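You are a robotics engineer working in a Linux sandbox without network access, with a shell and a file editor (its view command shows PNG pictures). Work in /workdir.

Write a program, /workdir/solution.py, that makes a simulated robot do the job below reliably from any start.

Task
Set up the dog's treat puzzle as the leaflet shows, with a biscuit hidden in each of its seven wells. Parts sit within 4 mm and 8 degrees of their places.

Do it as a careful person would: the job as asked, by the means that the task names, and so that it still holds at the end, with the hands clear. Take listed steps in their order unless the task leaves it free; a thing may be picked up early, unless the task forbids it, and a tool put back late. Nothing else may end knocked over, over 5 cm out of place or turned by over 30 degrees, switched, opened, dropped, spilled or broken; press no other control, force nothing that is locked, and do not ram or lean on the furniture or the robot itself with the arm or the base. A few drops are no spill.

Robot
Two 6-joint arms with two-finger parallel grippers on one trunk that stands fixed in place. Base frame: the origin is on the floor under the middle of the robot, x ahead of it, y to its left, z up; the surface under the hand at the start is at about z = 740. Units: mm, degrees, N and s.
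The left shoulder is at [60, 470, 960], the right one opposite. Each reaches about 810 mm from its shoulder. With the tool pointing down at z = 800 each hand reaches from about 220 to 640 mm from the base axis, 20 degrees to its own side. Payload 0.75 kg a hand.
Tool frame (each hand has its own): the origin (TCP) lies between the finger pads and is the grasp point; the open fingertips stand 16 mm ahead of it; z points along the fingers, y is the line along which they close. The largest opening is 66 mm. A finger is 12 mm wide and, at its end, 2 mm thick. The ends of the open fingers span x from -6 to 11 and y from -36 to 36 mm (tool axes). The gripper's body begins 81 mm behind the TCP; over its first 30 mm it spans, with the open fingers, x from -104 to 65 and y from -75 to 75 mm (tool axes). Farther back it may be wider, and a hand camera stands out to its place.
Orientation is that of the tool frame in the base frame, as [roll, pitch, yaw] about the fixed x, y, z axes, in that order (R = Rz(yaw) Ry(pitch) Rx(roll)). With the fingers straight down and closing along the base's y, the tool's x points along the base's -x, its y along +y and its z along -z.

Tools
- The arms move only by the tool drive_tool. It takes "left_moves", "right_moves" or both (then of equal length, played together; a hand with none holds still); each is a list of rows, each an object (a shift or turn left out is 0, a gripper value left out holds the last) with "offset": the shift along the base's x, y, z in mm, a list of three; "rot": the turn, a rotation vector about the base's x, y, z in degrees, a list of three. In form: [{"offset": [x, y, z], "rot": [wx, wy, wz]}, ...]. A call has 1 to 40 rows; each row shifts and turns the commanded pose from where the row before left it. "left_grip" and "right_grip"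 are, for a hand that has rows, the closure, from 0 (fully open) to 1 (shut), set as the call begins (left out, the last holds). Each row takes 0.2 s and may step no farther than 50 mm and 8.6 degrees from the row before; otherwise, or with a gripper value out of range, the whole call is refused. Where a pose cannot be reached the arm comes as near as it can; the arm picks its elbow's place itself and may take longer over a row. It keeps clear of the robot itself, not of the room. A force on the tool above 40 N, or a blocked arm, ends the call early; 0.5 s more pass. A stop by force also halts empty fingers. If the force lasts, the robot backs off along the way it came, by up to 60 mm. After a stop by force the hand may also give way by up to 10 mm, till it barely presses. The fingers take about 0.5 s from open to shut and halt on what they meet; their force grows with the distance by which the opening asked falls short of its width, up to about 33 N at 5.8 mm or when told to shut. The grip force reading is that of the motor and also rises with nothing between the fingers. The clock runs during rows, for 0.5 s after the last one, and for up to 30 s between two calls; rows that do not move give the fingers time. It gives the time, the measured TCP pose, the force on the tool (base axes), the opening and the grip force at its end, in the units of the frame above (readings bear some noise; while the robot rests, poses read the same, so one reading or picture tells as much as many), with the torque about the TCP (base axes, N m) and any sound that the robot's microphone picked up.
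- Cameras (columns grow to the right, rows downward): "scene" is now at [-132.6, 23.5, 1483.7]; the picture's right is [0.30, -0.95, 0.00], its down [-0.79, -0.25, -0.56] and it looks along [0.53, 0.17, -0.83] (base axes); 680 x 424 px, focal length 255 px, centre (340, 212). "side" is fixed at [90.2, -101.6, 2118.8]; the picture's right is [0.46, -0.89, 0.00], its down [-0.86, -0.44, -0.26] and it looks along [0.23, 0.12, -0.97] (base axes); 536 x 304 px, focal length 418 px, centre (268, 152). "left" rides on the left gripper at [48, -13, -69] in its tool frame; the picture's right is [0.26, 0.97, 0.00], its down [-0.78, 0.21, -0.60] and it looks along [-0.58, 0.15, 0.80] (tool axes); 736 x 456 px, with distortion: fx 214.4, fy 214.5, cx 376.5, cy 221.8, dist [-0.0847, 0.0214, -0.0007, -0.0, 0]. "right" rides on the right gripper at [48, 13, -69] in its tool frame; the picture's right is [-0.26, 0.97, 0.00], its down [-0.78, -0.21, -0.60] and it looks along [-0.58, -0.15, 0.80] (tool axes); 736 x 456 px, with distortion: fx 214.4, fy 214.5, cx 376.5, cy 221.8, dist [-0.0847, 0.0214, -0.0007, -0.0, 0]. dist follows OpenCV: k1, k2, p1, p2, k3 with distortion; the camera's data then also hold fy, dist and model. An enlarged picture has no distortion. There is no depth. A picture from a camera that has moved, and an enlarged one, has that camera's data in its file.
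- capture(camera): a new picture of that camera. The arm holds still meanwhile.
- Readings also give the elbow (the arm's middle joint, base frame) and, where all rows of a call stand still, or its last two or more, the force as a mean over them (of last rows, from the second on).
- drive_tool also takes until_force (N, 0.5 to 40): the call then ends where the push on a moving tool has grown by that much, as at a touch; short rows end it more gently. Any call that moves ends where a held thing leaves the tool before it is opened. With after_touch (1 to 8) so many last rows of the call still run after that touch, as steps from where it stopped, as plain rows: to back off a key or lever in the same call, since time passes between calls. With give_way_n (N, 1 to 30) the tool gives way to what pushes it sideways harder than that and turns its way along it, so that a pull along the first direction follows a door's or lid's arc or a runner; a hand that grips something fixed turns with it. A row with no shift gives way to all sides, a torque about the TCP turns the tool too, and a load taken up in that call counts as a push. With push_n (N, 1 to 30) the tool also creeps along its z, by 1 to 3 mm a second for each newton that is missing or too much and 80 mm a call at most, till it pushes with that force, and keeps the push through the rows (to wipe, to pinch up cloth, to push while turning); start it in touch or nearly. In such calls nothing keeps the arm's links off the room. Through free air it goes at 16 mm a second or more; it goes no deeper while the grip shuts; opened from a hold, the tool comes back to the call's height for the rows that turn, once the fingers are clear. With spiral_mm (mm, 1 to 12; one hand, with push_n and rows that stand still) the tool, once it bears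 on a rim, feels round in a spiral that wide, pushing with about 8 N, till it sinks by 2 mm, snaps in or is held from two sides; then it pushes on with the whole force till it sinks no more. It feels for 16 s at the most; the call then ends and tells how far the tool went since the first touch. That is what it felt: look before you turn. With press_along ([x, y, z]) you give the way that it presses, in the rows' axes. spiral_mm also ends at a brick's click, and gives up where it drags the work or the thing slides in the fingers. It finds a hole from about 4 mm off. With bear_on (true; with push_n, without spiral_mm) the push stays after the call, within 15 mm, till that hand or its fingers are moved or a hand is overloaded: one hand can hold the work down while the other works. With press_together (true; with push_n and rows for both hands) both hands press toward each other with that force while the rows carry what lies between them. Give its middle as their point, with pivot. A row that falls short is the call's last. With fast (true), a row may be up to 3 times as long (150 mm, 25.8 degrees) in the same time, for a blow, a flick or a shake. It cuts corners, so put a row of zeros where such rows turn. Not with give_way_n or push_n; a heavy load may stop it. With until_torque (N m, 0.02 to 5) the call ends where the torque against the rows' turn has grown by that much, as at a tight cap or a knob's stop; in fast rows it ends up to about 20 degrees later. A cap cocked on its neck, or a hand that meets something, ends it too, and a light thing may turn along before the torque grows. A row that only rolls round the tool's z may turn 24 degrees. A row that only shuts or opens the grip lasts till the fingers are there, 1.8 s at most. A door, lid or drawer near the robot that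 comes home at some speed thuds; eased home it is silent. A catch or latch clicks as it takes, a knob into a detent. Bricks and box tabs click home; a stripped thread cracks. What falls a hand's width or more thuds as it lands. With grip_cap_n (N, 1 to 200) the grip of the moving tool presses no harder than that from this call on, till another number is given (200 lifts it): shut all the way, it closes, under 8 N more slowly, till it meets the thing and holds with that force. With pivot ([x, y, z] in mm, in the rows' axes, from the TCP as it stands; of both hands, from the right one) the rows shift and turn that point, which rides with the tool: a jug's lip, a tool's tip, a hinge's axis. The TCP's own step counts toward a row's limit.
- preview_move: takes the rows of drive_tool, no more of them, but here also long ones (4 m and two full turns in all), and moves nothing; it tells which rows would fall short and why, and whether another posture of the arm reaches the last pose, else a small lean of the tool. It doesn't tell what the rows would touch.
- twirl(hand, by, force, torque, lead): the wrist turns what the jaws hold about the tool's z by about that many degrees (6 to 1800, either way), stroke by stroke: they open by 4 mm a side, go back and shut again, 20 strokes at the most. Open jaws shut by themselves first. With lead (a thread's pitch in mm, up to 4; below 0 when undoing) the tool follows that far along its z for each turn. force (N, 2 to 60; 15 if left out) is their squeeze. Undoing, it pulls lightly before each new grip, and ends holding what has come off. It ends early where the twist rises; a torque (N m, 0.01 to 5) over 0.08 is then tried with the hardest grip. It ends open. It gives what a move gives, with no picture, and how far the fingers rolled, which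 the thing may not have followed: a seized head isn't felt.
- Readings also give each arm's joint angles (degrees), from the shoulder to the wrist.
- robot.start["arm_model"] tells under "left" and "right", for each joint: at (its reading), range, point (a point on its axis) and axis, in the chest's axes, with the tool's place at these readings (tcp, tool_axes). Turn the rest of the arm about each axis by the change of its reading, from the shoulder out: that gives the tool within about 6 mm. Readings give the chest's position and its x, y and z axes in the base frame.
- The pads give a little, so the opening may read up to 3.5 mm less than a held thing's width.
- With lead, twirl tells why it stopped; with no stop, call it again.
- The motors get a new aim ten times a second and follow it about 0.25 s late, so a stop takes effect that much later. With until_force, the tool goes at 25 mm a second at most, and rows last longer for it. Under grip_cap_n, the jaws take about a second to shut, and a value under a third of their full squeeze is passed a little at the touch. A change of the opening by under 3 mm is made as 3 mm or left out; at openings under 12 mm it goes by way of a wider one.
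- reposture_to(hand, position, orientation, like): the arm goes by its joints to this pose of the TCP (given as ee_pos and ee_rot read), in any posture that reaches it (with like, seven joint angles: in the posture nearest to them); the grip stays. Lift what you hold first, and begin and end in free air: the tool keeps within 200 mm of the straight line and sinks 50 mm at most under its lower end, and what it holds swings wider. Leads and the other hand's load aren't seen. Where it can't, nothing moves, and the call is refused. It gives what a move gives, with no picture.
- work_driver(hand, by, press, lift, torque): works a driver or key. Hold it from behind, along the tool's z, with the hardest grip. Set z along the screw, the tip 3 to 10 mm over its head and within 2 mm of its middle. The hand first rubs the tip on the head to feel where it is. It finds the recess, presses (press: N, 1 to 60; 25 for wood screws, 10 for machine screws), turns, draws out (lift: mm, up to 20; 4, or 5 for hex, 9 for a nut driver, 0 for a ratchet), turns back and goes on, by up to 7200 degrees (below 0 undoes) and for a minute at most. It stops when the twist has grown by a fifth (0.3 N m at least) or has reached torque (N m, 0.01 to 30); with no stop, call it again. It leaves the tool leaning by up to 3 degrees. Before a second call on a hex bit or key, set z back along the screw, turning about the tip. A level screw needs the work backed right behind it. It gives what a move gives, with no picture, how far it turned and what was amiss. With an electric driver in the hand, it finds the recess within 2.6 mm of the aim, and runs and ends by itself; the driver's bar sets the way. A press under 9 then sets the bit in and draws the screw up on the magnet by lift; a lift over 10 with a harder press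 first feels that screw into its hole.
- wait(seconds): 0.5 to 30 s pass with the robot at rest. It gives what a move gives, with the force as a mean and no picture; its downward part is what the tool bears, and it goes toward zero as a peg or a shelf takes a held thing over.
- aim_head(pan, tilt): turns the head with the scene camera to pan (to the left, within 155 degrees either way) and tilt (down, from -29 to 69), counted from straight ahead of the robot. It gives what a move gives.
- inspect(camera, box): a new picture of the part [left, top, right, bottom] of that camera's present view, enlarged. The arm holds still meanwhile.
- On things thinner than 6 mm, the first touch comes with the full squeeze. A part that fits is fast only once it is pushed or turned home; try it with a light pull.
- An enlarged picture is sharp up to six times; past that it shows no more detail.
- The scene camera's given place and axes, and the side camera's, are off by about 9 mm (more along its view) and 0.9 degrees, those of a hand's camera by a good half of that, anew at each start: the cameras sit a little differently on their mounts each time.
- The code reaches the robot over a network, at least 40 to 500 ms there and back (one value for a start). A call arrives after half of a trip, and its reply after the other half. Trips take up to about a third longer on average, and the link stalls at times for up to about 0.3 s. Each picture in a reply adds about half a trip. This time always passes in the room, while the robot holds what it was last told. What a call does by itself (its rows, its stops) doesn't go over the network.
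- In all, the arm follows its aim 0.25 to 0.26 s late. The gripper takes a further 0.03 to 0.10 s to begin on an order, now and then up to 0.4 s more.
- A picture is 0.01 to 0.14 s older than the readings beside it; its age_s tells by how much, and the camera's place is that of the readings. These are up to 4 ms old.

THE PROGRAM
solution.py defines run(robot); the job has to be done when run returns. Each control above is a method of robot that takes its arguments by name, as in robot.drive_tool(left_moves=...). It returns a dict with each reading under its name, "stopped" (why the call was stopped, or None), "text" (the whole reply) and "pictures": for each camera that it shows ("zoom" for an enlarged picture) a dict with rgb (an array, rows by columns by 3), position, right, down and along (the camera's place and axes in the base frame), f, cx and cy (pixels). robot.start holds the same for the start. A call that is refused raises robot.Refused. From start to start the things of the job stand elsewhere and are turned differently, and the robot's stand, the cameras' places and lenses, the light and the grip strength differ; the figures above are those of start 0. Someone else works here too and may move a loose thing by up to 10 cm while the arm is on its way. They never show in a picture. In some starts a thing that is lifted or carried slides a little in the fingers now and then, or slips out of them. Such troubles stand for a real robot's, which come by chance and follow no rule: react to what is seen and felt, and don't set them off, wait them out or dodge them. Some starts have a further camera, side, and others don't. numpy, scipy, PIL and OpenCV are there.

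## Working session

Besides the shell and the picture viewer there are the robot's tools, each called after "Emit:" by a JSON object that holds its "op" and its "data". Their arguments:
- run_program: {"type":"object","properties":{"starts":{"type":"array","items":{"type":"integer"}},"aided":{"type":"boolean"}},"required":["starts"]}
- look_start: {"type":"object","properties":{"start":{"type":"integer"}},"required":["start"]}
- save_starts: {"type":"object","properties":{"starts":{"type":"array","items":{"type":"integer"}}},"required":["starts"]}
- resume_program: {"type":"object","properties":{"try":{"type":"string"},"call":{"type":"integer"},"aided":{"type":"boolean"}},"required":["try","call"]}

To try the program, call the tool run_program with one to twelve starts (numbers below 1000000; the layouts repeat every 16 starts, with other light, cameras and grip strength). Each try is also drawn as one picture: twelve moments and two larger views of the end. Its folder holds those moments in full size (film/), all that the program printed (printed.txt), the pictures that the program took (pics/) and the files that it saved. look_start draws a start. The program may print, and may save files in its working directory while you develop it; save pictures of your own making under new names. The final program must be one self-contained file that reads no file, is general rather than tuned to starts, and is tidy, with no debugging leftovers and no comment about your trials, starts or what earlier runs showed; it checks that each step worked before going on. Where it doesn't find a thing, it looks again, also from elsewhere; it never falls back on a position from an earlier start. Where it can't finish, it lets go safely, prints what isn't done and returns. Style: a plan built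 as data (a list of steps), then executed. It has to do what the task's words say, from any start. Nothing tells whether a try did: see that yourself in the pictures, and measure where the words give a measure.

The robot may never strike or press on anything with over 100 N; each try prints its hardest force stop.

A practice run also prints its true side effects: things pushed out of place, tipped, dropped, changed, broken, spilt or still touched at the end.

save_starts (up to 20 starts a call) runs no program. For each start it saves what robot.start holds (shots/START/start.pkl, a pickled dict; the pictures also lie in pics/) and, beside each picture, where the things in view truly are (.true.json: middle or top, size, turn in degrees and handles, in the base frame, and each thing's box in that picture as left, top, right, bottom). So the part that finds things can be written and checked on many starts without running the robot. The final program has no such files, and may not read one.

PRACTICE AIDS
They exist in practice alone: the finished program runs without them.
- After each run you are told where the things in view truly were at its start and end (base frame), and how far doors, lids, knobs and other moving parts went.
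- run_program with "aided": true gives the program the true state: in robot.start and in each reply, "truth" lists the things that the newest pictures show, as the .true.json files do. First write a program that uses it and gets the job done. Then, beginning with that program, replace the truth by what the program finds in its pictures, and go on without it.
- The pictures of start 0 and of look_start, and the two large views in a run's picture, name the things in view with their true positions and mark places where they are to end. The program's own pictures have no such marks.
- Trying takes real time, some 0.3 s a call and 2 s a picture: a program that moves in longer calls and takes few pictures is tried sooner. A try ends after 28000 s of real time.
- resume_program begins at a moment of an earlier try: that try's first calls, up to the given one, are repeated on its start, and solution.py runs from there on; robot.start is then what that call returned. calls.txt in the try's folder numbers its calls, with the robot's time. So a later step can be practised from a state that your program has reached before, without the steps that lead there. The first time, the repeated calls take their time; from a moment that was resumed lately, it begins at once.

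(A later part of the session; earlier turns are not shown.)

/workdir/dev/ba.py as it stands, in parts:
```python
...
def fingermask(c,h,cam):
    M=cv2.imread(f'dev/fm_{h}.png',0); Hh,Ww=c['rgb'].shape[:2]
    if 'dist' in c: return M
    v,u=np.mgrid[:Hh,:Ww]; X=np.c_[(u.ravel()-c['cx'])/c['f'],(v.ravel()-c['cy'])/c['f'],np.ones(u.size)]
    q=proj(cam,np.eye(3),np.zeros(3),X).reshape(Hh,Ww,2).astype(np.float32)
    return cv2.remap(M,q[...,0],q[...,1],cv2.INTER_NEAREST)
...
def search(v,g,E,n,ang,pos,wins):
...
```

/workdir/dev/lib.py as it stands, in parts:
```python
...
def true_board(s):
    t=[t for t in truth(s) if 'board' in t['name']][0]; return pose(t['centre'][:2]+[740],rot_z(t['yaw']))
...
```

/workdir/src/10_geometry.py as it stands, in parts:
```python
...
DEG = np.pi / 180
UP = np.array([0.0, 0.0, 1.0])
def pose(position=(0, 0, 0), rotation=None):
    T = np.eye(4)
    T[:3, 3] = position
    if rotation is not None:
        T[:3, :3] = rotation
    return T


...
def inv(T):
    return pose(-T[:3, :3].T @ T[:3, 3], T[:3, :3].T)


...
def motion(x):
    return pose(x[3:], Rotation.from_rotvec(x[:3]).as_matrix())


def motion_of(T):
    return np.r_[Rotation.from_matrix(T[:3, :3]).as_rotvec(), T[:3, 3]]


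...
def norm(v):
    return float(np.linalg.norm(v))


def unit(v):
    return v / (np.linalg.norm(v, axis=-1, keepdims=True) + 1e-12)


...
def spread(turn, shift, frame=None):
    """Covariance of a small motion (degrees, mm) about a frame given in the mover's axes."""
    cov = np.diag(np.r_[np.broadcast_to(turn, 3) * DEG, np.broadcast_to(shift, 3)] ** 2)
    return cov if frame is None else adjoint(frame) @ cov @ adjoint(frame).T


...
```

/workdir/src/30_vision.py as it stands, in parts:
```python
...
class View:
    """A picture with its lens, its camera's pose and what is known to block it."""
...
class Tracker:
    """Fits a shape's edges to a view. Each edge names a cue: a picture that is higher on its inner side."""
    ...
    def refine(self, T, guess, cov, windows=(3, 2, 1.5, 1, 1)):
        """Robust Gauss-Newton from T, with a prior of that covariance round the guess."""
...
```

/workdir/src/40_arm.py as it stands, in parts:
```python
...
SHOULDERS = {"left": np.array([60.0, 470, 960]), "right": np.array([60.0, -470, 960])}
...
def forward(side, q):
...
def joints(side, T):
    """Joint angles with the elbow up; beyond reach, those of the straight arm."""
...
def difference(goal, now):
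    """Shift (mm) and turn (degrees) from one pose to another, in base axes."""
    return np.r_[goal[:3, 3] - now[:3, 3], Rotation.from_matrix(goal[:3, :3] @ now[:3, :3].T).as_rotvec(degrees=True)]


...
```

View /workdir/pics/m1.png

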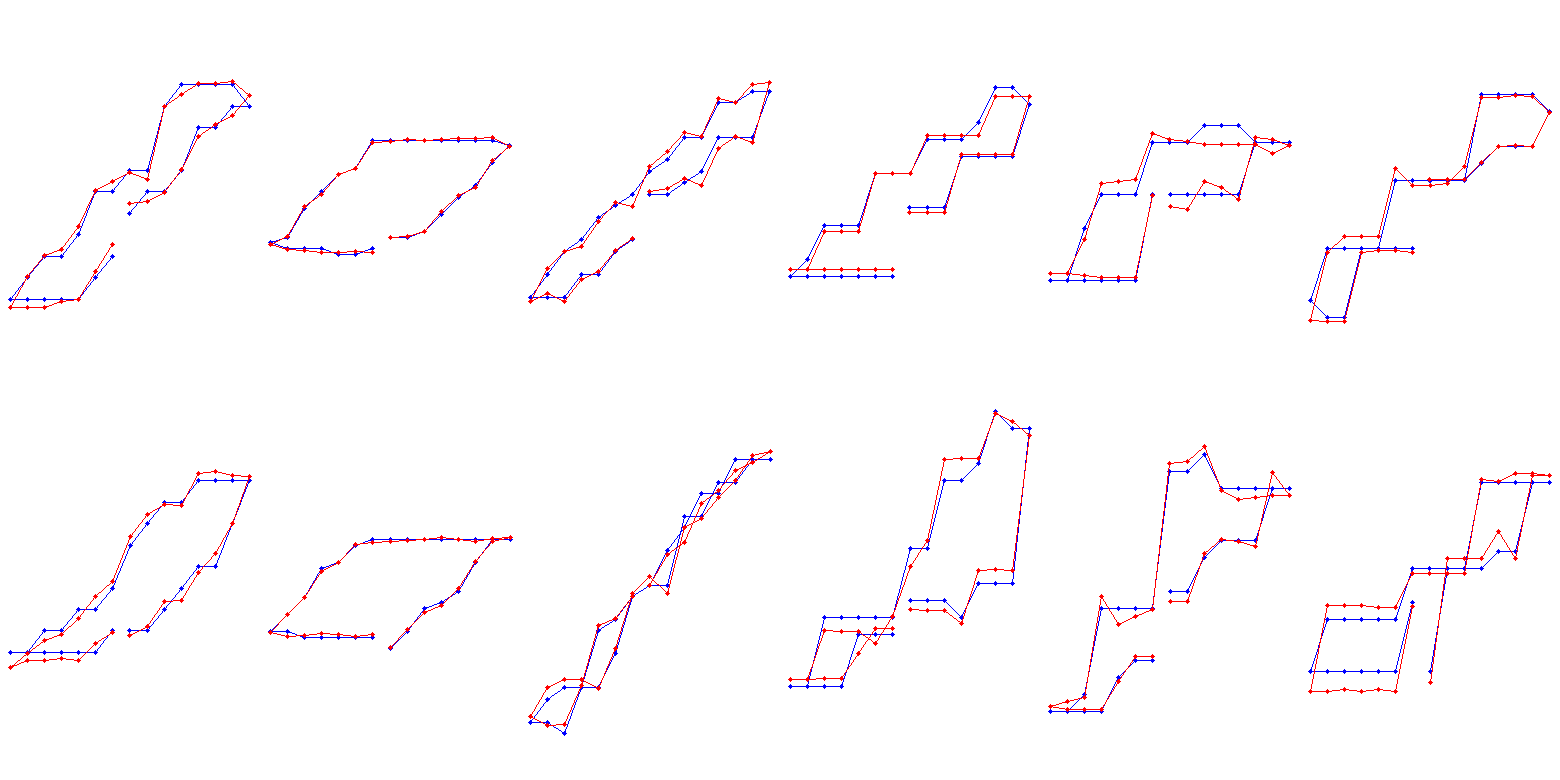

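```bash
cd /workdir
cat > src/20_shapes.py <<'E'
# ---------------------------------------------------------------- the things' shapes
# An edge point is a row: place (3), direction (3, anticlockwise round what it
# bounds as the camera sees it) and the number of the cue in which it shows.

COLOUR, LIGHT, MARK = 0, 1, 2


def segment(a, b, cue, spacing=3.0):
    a, b = np.array(a, float), np.array(b, float)
    count = max(int(round(norm(b - a) / spacing)), 1)
    places = a + (np.arange(count)[:, None] + 0.5) / count * (b - a)
    return np.c_[places, np.tile(unit(b - a), (count, 1)), np.full(count, cue)]


def chain(corners, z, cue, spacing=3.0):
    return np.vstack([segment((*a, z), (*b, z), cue, spacing) for a, b in zip(corners, corners[1:])])


def circle(x, y, z, radius, cue=0, count=40, hole=False):
    angle = (np.arange(count) + 0.5) / count * 2 * np.pi
    out = np.c_[np.cos(angle), np.sin(angle), np.zeros(count)]
    return np.c_[(x, y, z) + radius * out, np.cross(UP, out) * (-1 if hole else 1), np.full(count, cue)]


def turned(profile, x=0.0, y=0.0, count=40):
    """The corners of a round convex solid from its (radius, height) profile."""
    return np.vstack([circle(x, y, z, radius, count=count)[:, :3] for radius, z in profile])


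def box(half_x, half_y, low, high, bevel=0.0):
    signs = np.array(list(itertools.product((-1, 1), repeat=3)))
    half = np.array([half_x, half_y, (high - low) / 2])
    return np.vstack([signs * (half - bevel * (1 - axis)) for axis in np.eye(3)]) + UP * (high + low) / 2


class Board:
    """The puzzle board: x runs along the track to its open end, y from the track to the ringed wells."""

    HALF = (130.0, 88.0)
    DECK, WALL, LIP, RING, WELL_FLOOR = 27.0, 33.9, 37.9, 34.4, 9.7
    TRACK_Y, RING_Y = -43.0, 46.0
    TRACK_WELLS = [(x, -43.0) for x in (-81.0, -27.0, 27.0)]
    RING_WELLS = [(x, 46.0) for x in (-96.0, -32.0, 32.0, 96.0)]
    INNER, OUTER, LIP_END, LIP_GAP = (108.4, 29.0), (119.7, 38.8), 51.8, 22.1
    ENTRY = (80.3, -43.0)

    def __init__(self):
        (x, y), (xi, yi), (xo, yo), end, gap = self.HALF, self.INNER, self.OUTER, self.LIP_END, self.LIP_GAP
        track = [chain([(-xo, gap), (end, gap), (end, yo), (-xo, yo), (-xo, gap)], self.LIP, LIGHT),
                 chain([(-xo, -yo), (end, -yo), (end, -gap), (-xo, -gap), (-xo, -yo)], self.LIP, LIGHT),
                 chain([(end, -yo), (xo, -yo), (xo, yo), (end, yo)], self.WALL, LIGHT),
                 chain([(end, yi), (xi, yi), (xi, -yi), (end, -yi)], self.WALL, LIGHT),
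                 chain([(-xo, gap), (-xo, -gap)], self.WALL, LIGHT),
                 chain([(-xi, -gap), (-xi, gap)], self.WALL, LIGHT)]
        rows = [np.vstack(track) + np.r_[0, self.TRACK_Y, np.zeros(5)],
                chain([(-x, -y), (x, -y), (x, y), (-x, y), (-x, -y)], self.DECK, COLOUR, 4.0)]
        for well in self.TRACK_WELLS + self.RING_WELLS:
            rows += [circle(*well, self.DECK - 2, 14.4, LIGHT, 30, hole=True),
                     circle(*well, self.WELL_FLOOR, 14.4, LIGHT, 16)]
        for well in self.RING_WELLS:
            rows += [circle(*well, self.RING, 28.0, LIGHT, 48),
                     circle(*well, self.RING, 24.8, LIGHT, 24, hole=True),
                     circle(*well, self.RING - 2.8, 23.0, LIGHT, 36, hole=True)]
        self.rows, self.eye, self.in_sight = np.vstack(rows), np.zeros(3), None
        self.solids = [box(*self.HALF, 0, self.LIP)]

    def height(self, x, y):
        off = np.abs(y - self.TRACK_Y)
        z = np.where((np.abs(x) < self.HALF[0]) & (np.abs(y) < self.HALF[1]), self.DECK, 0.0)
        frame = (np.abs(x) < self.OUTER[0]) & (off < self.OUTER[1])
        z = np.where(frame & ((np.abs(x) > self.INNER[0]) | (off > self.INNER[1])), self.WALL, z)
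        z = np.where(frame & (x < self.LIP_END) & (off > self.LIP_GAP), self.LIP, z)
        to_track = np.hypot(x + 27 - 54 * np.clip(np.round((x + 27) / 54), -1, 1), off)
        to_ring = np.hypot(x - 32 - 64 * np.clip(np.round((x - 32) / 64), -2, 1), y - self.RING_Y)
        to_well = np.minimum(to_track, to_ring)
        z = np.where(to_well < 16.4, np.where(to_well < 14.4, self.WELL_FLOOR, self.DECK - 16.4 + to_well), z)
        return np.where((to_ring > 23) & (to_ring < 28), self.RING - 1.55 * np.clip(24.8 - to_ring, 0, None), z)

    def shows(self, points, eye):
        """Which of the points the board itself does not hide from the eye."""
        reach = np.r_[np.arange(1.5, 30, 1.5), np.arange(30, 110, 3.0)]
        ray = points[:, None] + unit(eye - points)[:, None] * reach[:, None]
        return (self.height(ray[..., 0], ray[..., 1]) < ray[..., 2] + 0.3).all(1)

    def edges(self, eye):
        if self.in_sight is None or norm(eye - self.eye) > 0.03 * norm(eye):
            self.eye, self.in_sight = eye, self.rows[self.shows(self.rows[:, :3], eye)]
        return self.in_sight

    @staticmethod
    def cues(view):
        return [-view.tint[..., 0], view.light]


@dataclass
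class Shape:
    """A loose part as a few convex solids, standing on z = 0."""
    solids: list
    marks: np.ndarray   # edges on its top, seen from above only
    radius: float       # of the circle round its foot
    height: float
    period: float       # it looks the same after a turn by so many degrees; 0 if it is round
    spacing: float = 1.5

    def edges(self, eye):
        ahead = unit(UP * self.height / 2 - eye)
        right = unit(np.cross(ahead, np.eye(3)[np.abs(ahead).argmin()]))
        axes = np.array([right, np.cross(ahead, right), ahead]).T

        def flat(points):
            local = (points - eye) @ axes
            return local[:, :2] / local[:, 2:] * norm(eye)

        rims = [solid[cv2.convexHull(np.float32(flat(solid)), clockwise=True, returnPoints=False)[:, 0]]
                for solid in self.solids]
        rows = []
        for rim in rims:
            sides = np.roll(rim, -1, 0) - rim
            ends = np.cumsum(np.linalg.norm(sides, axis=1))
            at = np.arange(0.5 * self.spacing, ends[-1], self.spacing)
            j = np.searchsorted(ends, at)
            places = rim[j] + sides[j] - unit(sides[j]) * (ends[j] - at)[:, None]
            free = np.ones(len(at), bool)
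            for other in (flat(r) for r in rims if r is not rim):
                along, to = unit(np.roll(other, -1, 0) - other), flat(places)[:, None] - other
                free &= (along[:, 0] * to[..., 1] - along[:, 1] * to[..., 0]).max(1) > 0.4
            rows.append(np.c_[places, unit(sides[j]), np.full(len(at), COLOUR)][free])
        marks = self.marks[eye[2] > self.marks[:, 2] + 0.15 * norm(eye)]
        faces_eye = (np.cross(marks[:, 3:6], UP) * unit(eye - marks[:, :3])).sum(1) > 0.15
        return np.vstack(rows + [marks[faces_eye | (marks[:, 6] == MARK)]])


def make_biscuit(r=13.0, h=14.6, b=1.0, dot=5.7, dz=0.2):
    return Shape([turned([(r - b, 0), (r, b), (r, h - b), (r - b, h)])], circle(0, 0, h + dz, dot, MARK, 32), r, h, 0, 1.2)


def make_cup(r=22.0, top=16.0, h=45.0):
    return Shape([turned([(r, 0), (top, h)])], circle(0, 0, h, top, LIGHT, 60), r, h, 0)


def make_cover(t=5.0, b=0.6, r=9.0, h=27.0, c=1.0):
    return Shape([box(26.5, 28, 0, t, b), turned([(r, t), (r, h - c), (r - c, h)])],
                 circle(0, 0, h, r - c, MARK, 32), 38.5, h, 180)


def make_bone(t=10.0, b=0.8, r=7.0, h=28.0, c=1.5, x=5.0, y=17.0, w=6.0):
    lobes = [turned([(r, t), (r, h - c), (r - c, h)], i * x, j * y, 24) for i in (-1, 1) for j in (-1, 1)]
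    return Shape([box(26.5, 28, 0, t, b), box(w, y, t, h, c)] + lobes,
                 np.vstack([circle(i * x, j * y, h, r - c, MARK, 16) for i in (-1, 1) for j in (-1, 1)]), 38.5, h, 180)


E
cat > dev/kinerr.py <<'E'
from lib import *
import ba
OUT={}
for s in(9,10,11,13,14,15,20,21):
    log,ctl,st=pickle.load(open(f'runs/006_start{s}/log.pkl','rb')); B=true_board(s); R=[]
    for l in log:
        if l['tag']=='board':
            h=l['cam']; v=View(l['pic']); v.blocked=ba.fingermask(l['pic'],h,None)>0; bd=Board(); tr=Tracker(v,bd,bd.cues(v)); G=inv(v.camera)@B
            f=tr.search(G,spread(3,6,inv(B)@l['now']),tries=3000); R.append(dict(h=h,now=l['now'],fit=f,mount=inv(l['now'])@v.camera,up=l['up'])); wide=l['pic']
        if l['tag']=='boardz':
            v=View(l['pic']); v.blocked=ba.fingermask(l['pic'],h,wide)>0; f2=Tracker(v,bd,bd.cues(v)).refine(f.pose,f.pose,spread(2,5)); R[-1]['z']=f2; R[-1]['dz']=motion_of(inv(R[-1]['now']@R[-1]['mount'])@v.camera)
    OUT[s]=R; print(s,[round(r['fit'].match,2) for r in R])
    print('   zoom-wide',[ (np.round(motion_of(r['fit'].pose@inv(r['z'].pose))*[57,57,57,1,1,1],1)).tolist() for r in R if 'z' in r][::2])
pickle.dump({s:[{k:(vars(v) if isinstance(v,Fit) else v) for k,v in r.items()} for r in R] for s,R in OUT.items()},open('dev/kin.pkl','wb'))
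E
python3 dev/kinerr.py
cat > dev/kinerr2.py <<'E'
from lib import *
from scipy.optimize import least_squares
OUT=pickle.load(open('dev/kin.pkl','rb'))
def true_tool(h,T,x,mode):
    q=joints(h,T); d=x[:6].copy()
    if mode: 
        lev=np.hypot(*(T[:3,3]-SHOULDERS[h])[:2])/600; d[1]+=x[6]*(lev-.9); d[2]+=x[7]*(np.sin((q[1]+q[2])*DEG)-.9); d[4]+=x[8]*np.hypot(*T[:2,2])
    return forward(h,q+d)
for mode in(0,1):
  for s,R in OUT.items():
    R=[r for r in R if r['fit']['match']>.55]; B0=true_board(s)
    def res(x,pr=True):
        B=B0@motion(np.r_[0,0,x[0]*DEG,x[1],x[2],0]); out=[]
        for r in R:
            y=x[3:18] if r['h']=='left' else x[18:]
            C=true_tool(r['h'],r['now'],y,mode)@r['mount']@motion(np.r_[y[9:12]*DEG,y[12:15]]); M=inv(r['mount'])
            out.append(difference(B@inv(r['fit']['pose'])@M,C@M)*[1,1,1,3,3,3])
        P=[1,1,1,4,4,4,1,1,3,.5,.5,.5,4,4,4]
        return np.r_[np.concatenate(out),x/np.r_[.3,.3,.3,P,P]*.5] if pr else np.array(out)/[1,1,1,3,3,3]
    x=least_squares(res,np.zeros(33)).x; e=res(x,0); print(s,'rms',np.sqrt((e**2).mean(0)),'\n    L',x[3:18].round(1),'\n    R',x[18:].round(1)) if mode else print(s,np.sqrt((e**2).mean(0)))
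E
python3 dev/kinerr2.py
```

```text
9 [0.78, 0.84, 0.89, 0.75, 0.78, 0.8, 0.88, 0.8, 0.87, 0.88, 0.76, 0.85, 0.77, 0.82]
   zoom-wide [[-0.0, -0.0, -0.0, 0.1, 0.0, -0.1], [-0.0, 0.0, 0.0, -0.1, 0.0, -0.1]]
10 [0.82, 0.83, 0.89, 0.78, 0.83, 0.8, 0.87, 0.8, 0.87, 0.88, 0.77, 0.86, 0.79, 0.81]
   zoom-wide [[0.0, -0.0, -0.1, -0.0, 0.3, -0.3], [-0.0, -0.0, 0.1, -0.1, 0.1, -0.3]]
11 [0.74, 0.71, 0.82, 0.68, 0.77, 0.72, 0.75, 0.75, 0.87, 0.87, 0.73, 0.83, 0.78, 0.76]
   zoom-wide [[-0.1, -0.1, -0.0, 0.1, -0.0, -0.0], [-0.0, 0.0, 0.1, -0.1, -0.1, 0.0]]
13 [0.8, 0.81, 0.86, 0.68, 0.82, 0.79, 0.89, 0.81, 0.89, 0.88, 0.8, 0.85, 0.77, 0.81]
   zoom-wide [[0.0, -0.0, -0.1, -0.1, 0.0, -0.1], [-0.0, 0.1, 0.1, -0.2, 0.0, -0.1]]
14 [0.73, 0.78, 0.84, 0.69, 0.83, 0.73, 0.84, 0.67, 0.81, 0.78, 0.68, 0.79, 0.67, 0.74]
   zoom-wide [[0.1, -0.1, -0.1, 0.1, 0.3, -0.2], [-0.2, 0.1, 0.1, -0.1, 0.2, 0.2]]
15 [0.77, 0.79, 0.83, 0.69, 0.78, 0.64, 0.83, 0.75, 0.82, 0.82, 0.74, 0.82, 0.71, 0.77]
   zoom-wide [[0.0, -0.1, -0.0, -0.1, 0.2, -0.3], [0.0, 0.0, -0.0, -0.0, 0.1, -0.3]]
20 [0.73, 0.69, 0.78, 0.86, 0.88, 0.74, 0.85, 0.72, 0.8]
   zoom-wide [[0.1, -0.0, -0.0, -0.1, 0.2, -0.1], [-0.0, -0.0, 0.0, -0.0, 0.2, -0.2]]
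21 [0.79, 0.81, 0.9, 0.75, 0.82, 0.77, 0.86, 0.76, 0.89, 0.79, 0.69, 0.7, 0.77]
   zoom-wide [[0.0, -0.0, -0.0, -0.1, 0.1, -0.1], [-0.1, 0.0, -0.0, -0.1, -0.1, -0.2]]
9 [0.82 0.75 0.42 0.13 0.16 0.05]
10 [0.31 0.4  0.35 0.08 0.1  0.04]
11 [0.5  0.69 0.39 0.13 0.16 0.07]
13 [0.37 0.25 0.2  0.07 0.15 0.03]
14 [0.38 0.25 0.27 0.1  0.18 0.04]
15 [0.35 0.25 0.23 0.07 0.09 0.04]
20 [0.29 0.22 0.23 0.06 0.13 0.05]
21 [0.4  0.67 0.28 0.09 0.13 0.05]
9 rms [0.67 0.59 0.35 0.14 0.15 0.05] 
    L [-1.3  1.2 -1.3  3.7  0.9 -1.5 -0.2 -1.1 -0.8 -0.5  0.2 -0.   3.4 -1.2  5.4] 
    R [-0.2 -0.8  1.4  2.  -2.8 -1.6 -0.3  1.9  0.7 -0.5 -0.  -0.1  3.6 -2.5  3.1]
10 rms [0.26 0.33 0.3  0.07 0.1  0.04] 
    L [-1.   0.1  0.3  1.6 -2.5 -1.9 -0.2  0.9  0.3  0.1 -0.4 -0.4 -1.2 -1.3  2.3] 
    R [-0.9  0.5 -0.6  0.9  1.6  2.2 -0.2 -0.4  0.1  0.2 -0.1 -0.  -2.1  1.  -8.3]
11 rms [0.48 0.66 0.25 0.12 0.14 0.07] 
    L [ 0.1  0.8 -0.9  0.8  1.7  1.2 -0.5 -0.3 -0.3 -0.3 -0.2 -0.2  2.   1.7 14.3] 
    R [-0.8  0.9 -1.2  0.7  3.  -4.1 -0.4 -0.8 -0.3  0.6  0.1 -0.   0.4 -2.1 -3.8]
13 rms [0.33 0.22 0.22 0.08 0.15 0.03] 
    L [-0.3  0.7 -1.2  1.4  1.9 -0.2 -0.  -0.4  0.1  0.4 -0.1 -0.1 -0.1  4.2 -9.1] 
    R [ 0.2  0.3 -0.2 -0.1 -0.3  0.2 -0.2  0.5  0.4 -0.  -0.3 -0.2 -1.5  2.4  0.7]
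14 rms [0.35 0.24 0.26 0.1  0.18 0.04] 
    L [  1.3  -0.1  -0.   -2.6   1.2   0.5  -0.2  -0.1   0.    0.1  -0.5  -0.4   2.4   4.1 -12.8] 
    R [ 1.3  0.1  0.2 -2.3 -1.7  1.5 -0.1  0.3  0.1 -0.  -0.4 -0.3  0.2 -1.7  1.7]
15 rms [0.31 0.25 0.19 0.07 0.09 0.04] 
    L [-0.6  0.5 -0.7  1.9  0.7  1.6 -0.1 -0.3 -0.2 -0.  -0.1 -0.  -0.6 -0.7 12.5] 
    R [ -0.3   0.    0.    0.5   0.   -2.4  -0.4   0.4   0.4  -0.   -0.2  -0.2   0.5  -1.  -11.5]
20 rms [0.22 0.23 0.23 0.05 0.11 0.05] 
    L [-0.4 -0.3  0.2 -0.5 -1.9 -1.3 -0.2  0.  -0.4 -0.1 -0.3 -0.3  2.4 -2.2 -3.5] 
    R [-0.1  0.5 -0.7  0.1  1.1 -0.8 -0.2 -0.5 -0.3 -0.  -0.   0.  -2.9 -0.5 -2. ]
21 rms [0.39 0.62 0.22 0.11 0.14 0.05] 
    L [-1.  -0.1  0.3  1.3 -1.7  2.9 -0.1  0.5  0.1 -0.2 -0.1 -0.   0.   1.1  4.4] 
    R [-0.1 -0.3  0.5  1.1 -1.2 -0.7 -0.2  0.6 -0.2 -0.6 -0.1 -0.1  1.4 -2.2 14.5]
```

```bash
cd /workdir; ls -la src dev runs shots | head -100
```

```text
dev:
total 95664
drwxr-xr-x 2 agent agent     4096 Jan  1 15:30 .
drwxr-xr-x 8 agent agent     4096 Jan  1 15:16 ..
-rw-r--r-- 1 agent agent 97768300 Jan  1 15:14 V.pkl
-rw-r--r-- 1 agent agent     6292 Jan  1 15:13 ba.py
-rw-r--r-- 1 agent agent     1479 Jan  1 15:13 ba1.py
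-rw-r--r-- 1 agent agent     2880 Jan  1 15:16 ba2.py
-rw-r--r-- 1 agent agent     1059 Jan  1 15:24 ctl.py
-rw-r--r-- 1 agent agent      981 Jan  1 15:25 ctl2.py
-rw-r--r-- 1 agent agent     1464 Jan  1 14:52 exp0.py
-rw-r--r-- 1 agent agent     3508 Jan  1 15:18 exp2.py
-rw-r--r-- 1 agent agent      804 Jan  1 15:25 exp3.py
-rw-r--r-- 1 agent agent     3009 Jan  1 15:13 fm_left.png
-rw-r--r-- 1 agent agent     3099 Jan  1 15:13 fm_right.png
-rw-r--r-- 1 agent agent   117252 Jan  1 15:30 kin.pkl
-rw-r--r-- 1 agent agent      939 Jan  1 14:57 kin.py
-rw-r--r-- 1 agent agent     1102 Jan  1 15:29 kinerr.py
-rw-r--r-- 1 agent agent     1150 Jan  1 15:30 kinerr2.py
-rw-r--r-- 1 agent agent     1212 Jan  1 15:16 lib.py

runs:
total 96
drwxr-xr-x 24 agent agent 4096 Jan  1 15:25 .
drwxr-xr-x  8 agent agent 4096 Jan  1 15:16 ..
drwxr-xr-x  4 agent agent 4096 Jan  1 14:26 002_start0
drwxr-xr-x  4 agent agent 4096 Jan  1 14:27 003_start0
drwxr-xr-x  4 agent agent 4096 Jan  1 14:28 003_start1
drwxr-xr-x  4 agent agent 4096 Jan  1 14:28 003_start16
drwxr-xr-x  4 agent agent 4096 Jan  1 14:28 003_start17
drwxr-xr-x  4 agent agent 4096 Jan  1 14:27 003_start2
drwxr-xr-x  4 agent agent 4096 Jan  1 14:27 003_start3
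drwxr-xr-x  4 agent agent 4096 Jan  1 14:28 003_start4
drwxr-xr-x  4 agent agent 4096 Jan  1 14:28 003_start5
drwxr-xr-x  4 agent agent 4096 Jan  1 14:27 003_start6
drwxr-xr-x  4 agent agent 4096 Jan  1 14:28 003_start7
drwxr-xr-x  4 agent agent 4096 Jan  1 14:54 004_start3
drwxr-xr-x  4 agent agent 4096 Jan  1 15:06 005_start7
drwxr-xr-x  4 agent agent 4096 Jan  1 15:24 006_start10
drwxr-xr-x  4 agent agent 4096 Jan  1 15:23 006_start11
drwxr-xr-x  4 agent agent 4096 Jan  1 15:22 006_start13
drwxr-xr-x  4 agent agent 4096 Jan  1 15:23 006_start14
drwxr-xr-x  4 agent agent 4096 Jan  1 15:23 006_start15
drwxr-xr-x  4 agent agent 4096 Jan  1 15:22 006_start20
drwxr-xr-x  4 agent agent 4096 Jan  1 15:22 006_start21
drwxr-xr-x  4 agent agent 4096 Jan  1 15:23 006_start9
drwxr-xr-x  4 agent agent 4096 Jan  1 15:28 007_start8

shots:
total 72
drwxr-xr-x 18 agent agent 4096 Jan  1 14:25 .
drwxr-xr-x  8 agent agent 4096 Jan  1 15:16 ..
drwxr-xr-x  3 agent agent 4096 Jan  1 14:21 0
drwxr-xr-x  3 agent agent 4096 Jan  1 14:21 1
drwxr-xr-x  3 agent agent 4096 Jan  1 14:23 10
drwxr-xr-x  3 agent agent 4096 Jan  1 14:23 11
drwxr-xr-x  3 agent agent 4096 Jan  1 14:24 12
drwxr-xr-x  3 agent agent 4096 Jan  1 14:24 13
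drwxr-xr-x  3 agent agent 4096 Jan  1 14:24 14
drwxr-xr-x  3 agent agent 4096 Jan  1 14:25 15
drwxr-xr-x  3 agent agent 4096 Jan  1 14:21 2
drwxr-xr-x  3 agent agent 4096 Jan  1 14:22 3
drwxr-xr-x  3 agent agent 4096 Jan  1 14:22 4
drwxr-xr-x  3 agent agent 4096 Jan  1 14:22 5
drwxr-xr-x  3 agent agent 4096 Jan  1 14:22 6
drwxr-xr-x  3 agent agent 4096 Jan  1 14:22 7
drwxr-xr-x  3 agent agent 4096 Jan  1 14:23 8
drwxr-xr-x  3 agent agent 4096 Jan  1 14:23 9

src:
total 40
drwxr-xr-x 2 agent agent 4096 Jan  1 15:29 .
drwxr-xr-x 8 agent agent 4096 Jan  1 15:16 ..
-rw-r--r-- 1 agent agent 2014 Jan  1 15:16 10_geometry.py
-rw-r--r-- 1 agent agent 7629 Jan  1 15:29 20_shapes.py
-rw-r--r-- 1 agent agent 9993 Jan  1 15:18 30_vision.py
-rw-r--r-- 1 agent agent 6271 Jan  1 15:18 40_arm.py
```

```bash
cd /workdir; cat src/10_geometry.py src/20_shapes.py
```

```text
import itertools
from dataclasses import dataclass, field

import cv2
import numpy as np
from scipy.spatial.transform import Rotation

# ---------------------------------------------------------------- rigid motions
# Poses are 4 x 4 matrices in mm. A small motion is six numbers: a rotation
# vector (radians), then a shift, both in the axes of the thing that moves.

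DEG = np.pi / 180
UP = np.array([0.0, 0.0, 1.0])


def pose(position=(0, 0, 0), rotation=None):
    T = np.eye(4)
    T[:3, 3] = position
    if rotation is not None:
        T[:3, :3] = rotation
    return T


def rot_y(degrees):
    c, s = np.cos(degrees * DEG), np.sin(degrees * DEG)
    return np.array([[c, 0, s], [0, 1, 0], [-s, 0, c]])


def rot_z(degrees):
    c, s = np.cos(degrees * DEG), np.sin(degrees * DEG)
    return np.array([[c, -s, 0], [s, c, 0], [0, 0, 1]])


def inv(T):
    return pose(-T[:3, :3].T @ T[:3, 3], T[:3, :3].T)


def apply(T, points):
    return np.asarray(points, float) @ T[:3, :3].T + T[:3, 3]


def motion(x):
    return pose(x[3:], Rotation.from_rotvec(x[:3]).as_matrix())


def motion_of(T):
    return np.r_[Rotation.from_matrix(T[:3, :3]).as_rotvec(), T[:3, 3]]


def shifted(T, shift):
    return pose(shift) @ T


def norm(v):
    return float(np.linalg.norm(v))


def unit(v):
    return v / (np.linalg.norm(v, axis=-1, keepdims=True) + 1e-12)


def wrap(degrees, period=360):
    return (degrees + period / 2) % period - period / 2


def yaw_of(T):
    return np.arctan2(T[1, 0] - T[0, 1], T[0, 0] + T[1, 1]) / DEG


def lean_of(T):
    return np.arccos(np.clip(T[2, 2], -1, 1)) / DEG


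def spread(turn, shift, frame=None):
    """Covariance of a small motion (degrees, mm) about a frame given in the mover's axes."""
    cov = np.diag(np.r_[np.broadcast_to(turn, 3) * DEG, np.broadcast_to(shift, 3)] ** 2)
    return cov if frame is None else adjoint(frame) @ cov @ adjoint(frame).T


def adjoint(T):
    R = T[:3, :3]
    return np.block([[R, np.zeros((3, 3))], [np.cross(T[:3, 3], R.T).T, R]])


# ---------------------------------------------------------------- the things' shapes
# An edge point is a row: place (3), direction (3, anticlockwise round what it
# bounds as the camera sees it) and the number of the cue in which it shows.

COLOUR, LIGHT, MARK = 0, 1, 2


def segment(a, b, cue, spacing=3.0):
    a, b = np.array(a, float), np.array(b, float)
    count = max(int(round(norm(b - a) / spacing)), 1)
    places = a + (np.arange(count)[:, None] + 0.5) / count * (b - a)
    return np.c_[places, np.tile(unit(b - a), (count, 1)), np.full(count, cue)]


def chain(corners, z, cue, spacing=3.0):
    return np.vstack([segment((*a, z), (*b, z), cue, spacing) for a, b in zip(corners, corners[1:])])


def circle(x, y, z, radius, cue=0, count=40, hole=False):
    angle = (np.arange(count) + 0.5) / count * 2 * np.pi
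    out = np.c_[np.cos(angle), np.sin(angle), np.zeros(count)]
    return np.c_[(x, y, z) + radius * out, np.cross(UP, out) * (-1 if hole else 1), np.full(count, cue)]


def turned(profile, x=0.0, y=0.0, count=40):
    """The corners of a round convex solid from its (radius, height) profile."""
    return np.vstack([circle(x, y, z, radius, count=count)[:, :3] for radius, z in profile])


def box(half_x, half_y, low, high, bevel=0.0):
    signs = np.array(list(itertools.product((-1, 1), repeat=3)))
    half = np.array([half_x, half_y, (high - low) / 2])
    return np.vstack([signs * (half - bevel * (1 - axis)) for axis in np.eye(3)]) + UP * (high + low) / 2


class Board:
    """The puzzle board: x runs along the track to its open end, y from the track to the ringed wells."""

    HALF = (130.0, 88.0)
    DECK, WALL, LIP, RING, WELL_FLOOR = 27.0, 33.9, 37.9, 34.4, 9.7
    TRACK_Y, RING_Y = -43.0, 46.0
    TRACK_WELLS = [(x, -43.0) for x in (-81.0, -27.0, 27.0)]
    RING_WELLS = [(x, 46.0) for x in (-96.0, -32.0, 32.0, 96.0)]
    INNER, OUTER, LIP_END, LIP_GAP = (108.4, 29.0), (119.7, 38.8), 51.8, 22.1
    ENTRY = (80.3, -43.0)

    def __init__(self):
        (x, y), (xi, yi), (xo, yo), end, gap = self.HALF, self.INNER, self.OUTER, self.LIP_END, self.LIP_GAP
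        track = [chain([(-xo, gap), (end, gap), (end, yo), (-xo, yo), (-xo, gap)], self.LIP, LIGHT),
                 chain([(-xo, -yo), (end, -yo), (end, -gap), (-xo, -gap), (-xo, -yo)], self.LIP, LIGHT),
                 chain([(end, -yo), (xo, -yo), (xo, yo), (end, yo)], self.WALL, LIGHT),
                 chain([(end, yi), (xi, yi), (xi, -yi), (end, -yi)], self.WALL, LIGHT),
                 chain([(-xo, gap), (-xo, -gap)], self.WALL, LIGHT),
                 chain([(-xi, -gap), (-xi, gap)], self.WALL, LIGHT)]
        rows = [np.vstack(track) + np.r_[0, self.TRACK_Y, np.zeros(5)],
                chain([(-x, -y), (x, -y), (x, y), (-x, y), (-x, -y)], self.DECK, COLOUR, 4.0)]
        for well in self.TRACK_WELLS + self.RING_WELLS:
            rows += [circle(*well, self.DECK - 2, 14.4, LIGHT, 30, hole=True),
                     circle(*well, self.WELL_FLOOR, 14.4, LIGHT, 16)]
        for well in self.RING_WELLS:
            rows += [circle(*well, self.RING, 28.0, LIGHT, 48),
                     circle(*well, self.RING, 24.8, LIGHT, 24, hole=True),
                     circle(*well, self.RING - 2.8, 23.0, LIGHT, 36, hole=True)]
        self.rows, self.eye, self.in_sight = np.vstack(rows), np.zeros(3), None
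        self.solids = [box(*self.HALF, 0, self.LIP)]

    def height(self, x, y):
        off = np.abs(y - self.TRACK_Y)
        z = np.where((np.abs(x) < self.HALF[0]) & (np.abs(y) < self.HALF[1]), self.DECK, 0.0)
        frame = (np.abs(x) < self.OUTER[0]) & (off < self.OUTER[1])
        z = np.where(frame & ((np.abs(x) > self.INNER[0]) | (off > self.INNER[1])), self.WALL, z)
        z = np.where(frame & (x < self.LIP_END) & (off > self.LIP_GAP), self.LIP, z)
        to_track = np.hypot(x + 27 - 54 * np.clip(np.round((x + 27) / 54), -1, 1), off)
        to_ring = np.hypot(x - 32 - 64 * np.clip(np.round((x - 32) / 64), -2, 1), y - self.RING_Y)
        to_well = np.minimum(to_track, to_ring)
        z = np.where(to_well < 16.4, np.where(to_well < 14.4, self.WELL_FLOOR, self.DECK - 16.4 + to_well), z)
        return np.where((to_ring > 23) & (to_ring < 28), self.RING - 1.55 * np.clip(24.8 - to_ring, 0, None), z)

    def shows(self, points, eye):
        """Which of the points the board itself does not hide from the eye."""
        reach = np.r_[np.arange(1.5, 30, 1.5), np.arange(30, 110, 3.0)]
        ray = points[:, None] + unit(eye - points)[:, None] * reach[:, None]
        return (self.height(ray[..., 0], ray[..., 1]) < ray[..., 2] + 0.3).all(1)

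    def edges(self, eye):
        if self.in_sight is None or norm(eye - self.eye) > 0.03 * norm(eye):
            self.eye, self.in_sight = eye, self.rows[self.shows(self.rows[:, :3], eye)]
        return self.in_sight

    @staticmethod
    def cues(view):
        return [-view.tint[..., 0], view.light]


@dataclass
class Shape:
    """A loose part as a few convex solids, standing on z = 0."""
    solids: list
    marks: np.ndarray   # edges on its top, seen from above only
    radius: float       # of the circle round its foot
    height: float
    period: float       # it looks the same after a turn by so many degrees; 0 if it is round
    spacing: float = 1.5

    def edges(self, eye):
        ahead = unit(UP * self.height / 2 - eye)
        right = unit(np.cross(ahead, np.eye(3)[np.abs(ahead).argmin()]))
        axes = np.array([right, np.cross(ahead, right), ahead]).T

        def flat(points):
            local = (points - eye) @ axes
            return local[:, :2] / local[:, 2:] * norm(eye)

        rims = [solid[cv2.convexHull(np.float32(flat(solid)), clockwise=True, returnPoints=False)[:, 0]]
                for solid in self.solids]
        rows = []
        for rim in rims:
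            sides = np.roll(rim, -1, 0) - rim
            ends = np.cumsum(np.linalg.norm(sides, axis=1))
            at = np.arange(0.5 * self.spacing, ends[-1], self.spacing)
            j = np.searchsorted(ends, at)
            places = rim[j] + sides[j] - unit(sides[j]) * (ends[j] - at)[:, None]
            free = np.ones(len(at), bool)
            for other in (flat(r) for r in rims if r is not rim):
                along, to = unit(np.roll(other, -1, 0) - other), flat(places)[:, None] - other
                free &= (along[:, 0] * to[..., 1] - along[:, 1] * to[..., 0]).max(1) > 0.4
            rows.append(np.c_[places, unit(sides[j]), np.full(len(at), COLOUR)][free])
        marks = self.marks[eye[2] > self.marks[:, 2] + 0.15 * norm(eye)]
        faces_eye = (np.cross(marks[:, 3:6], UP) * unit(eye - marks[:, :3])).sum(1) > 0.15
        return np.vstack(rows + [marks[faces_eye | (marks[:, 6] == MARK)]])


def make_biscuit(r=13.0, h=14.6, b=1.0, dot=5.7, dz=0.2):
    return Shape([turned([(r - b, 0), (r, b), (r, h - b), (r - b, h)])], circle(0, 0, h + dz, dot, MARK, 32), r, h, 0, 1.2)


def make_cup(r=22.0, top=16.0, h=45.0):
    return Shape([turned([(r, 0), (top, h)])], circle(0, 0, h, top, LIGHT, 60), r, h, 0)


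def make_cover(t=5.0, b=0.6, r=9.0, h=27.0, c=1.0):
    return Shape([box(26.5, 28, 0, t, b), turned([(r, t), (r, h - c), (r - c, h)])],
                 circle(0, 0, h, r - c, MARK, 32), 38.5, h, 180)


def make_bone(t=10.0, b=0.8, r=7.0, h=28.0, c=1.5, x=5.0, y=17.0, w=6.0):
    lobes = [turned([(r, t), (r, h - c), (r - c, h)], i * x, j * y, 24) for i in (-1, 1) for j in (-1, 1)]
    return Shape([box(26.5, 28, 0, t, b), box(w, y, t, h, c)] + lobes,
                 np.vstack([circle(i * x, j * y, h, r - c, MARK, 16) for i in (-1, 1) for j in (-1, 1)]), 38.5, h, 180)
```

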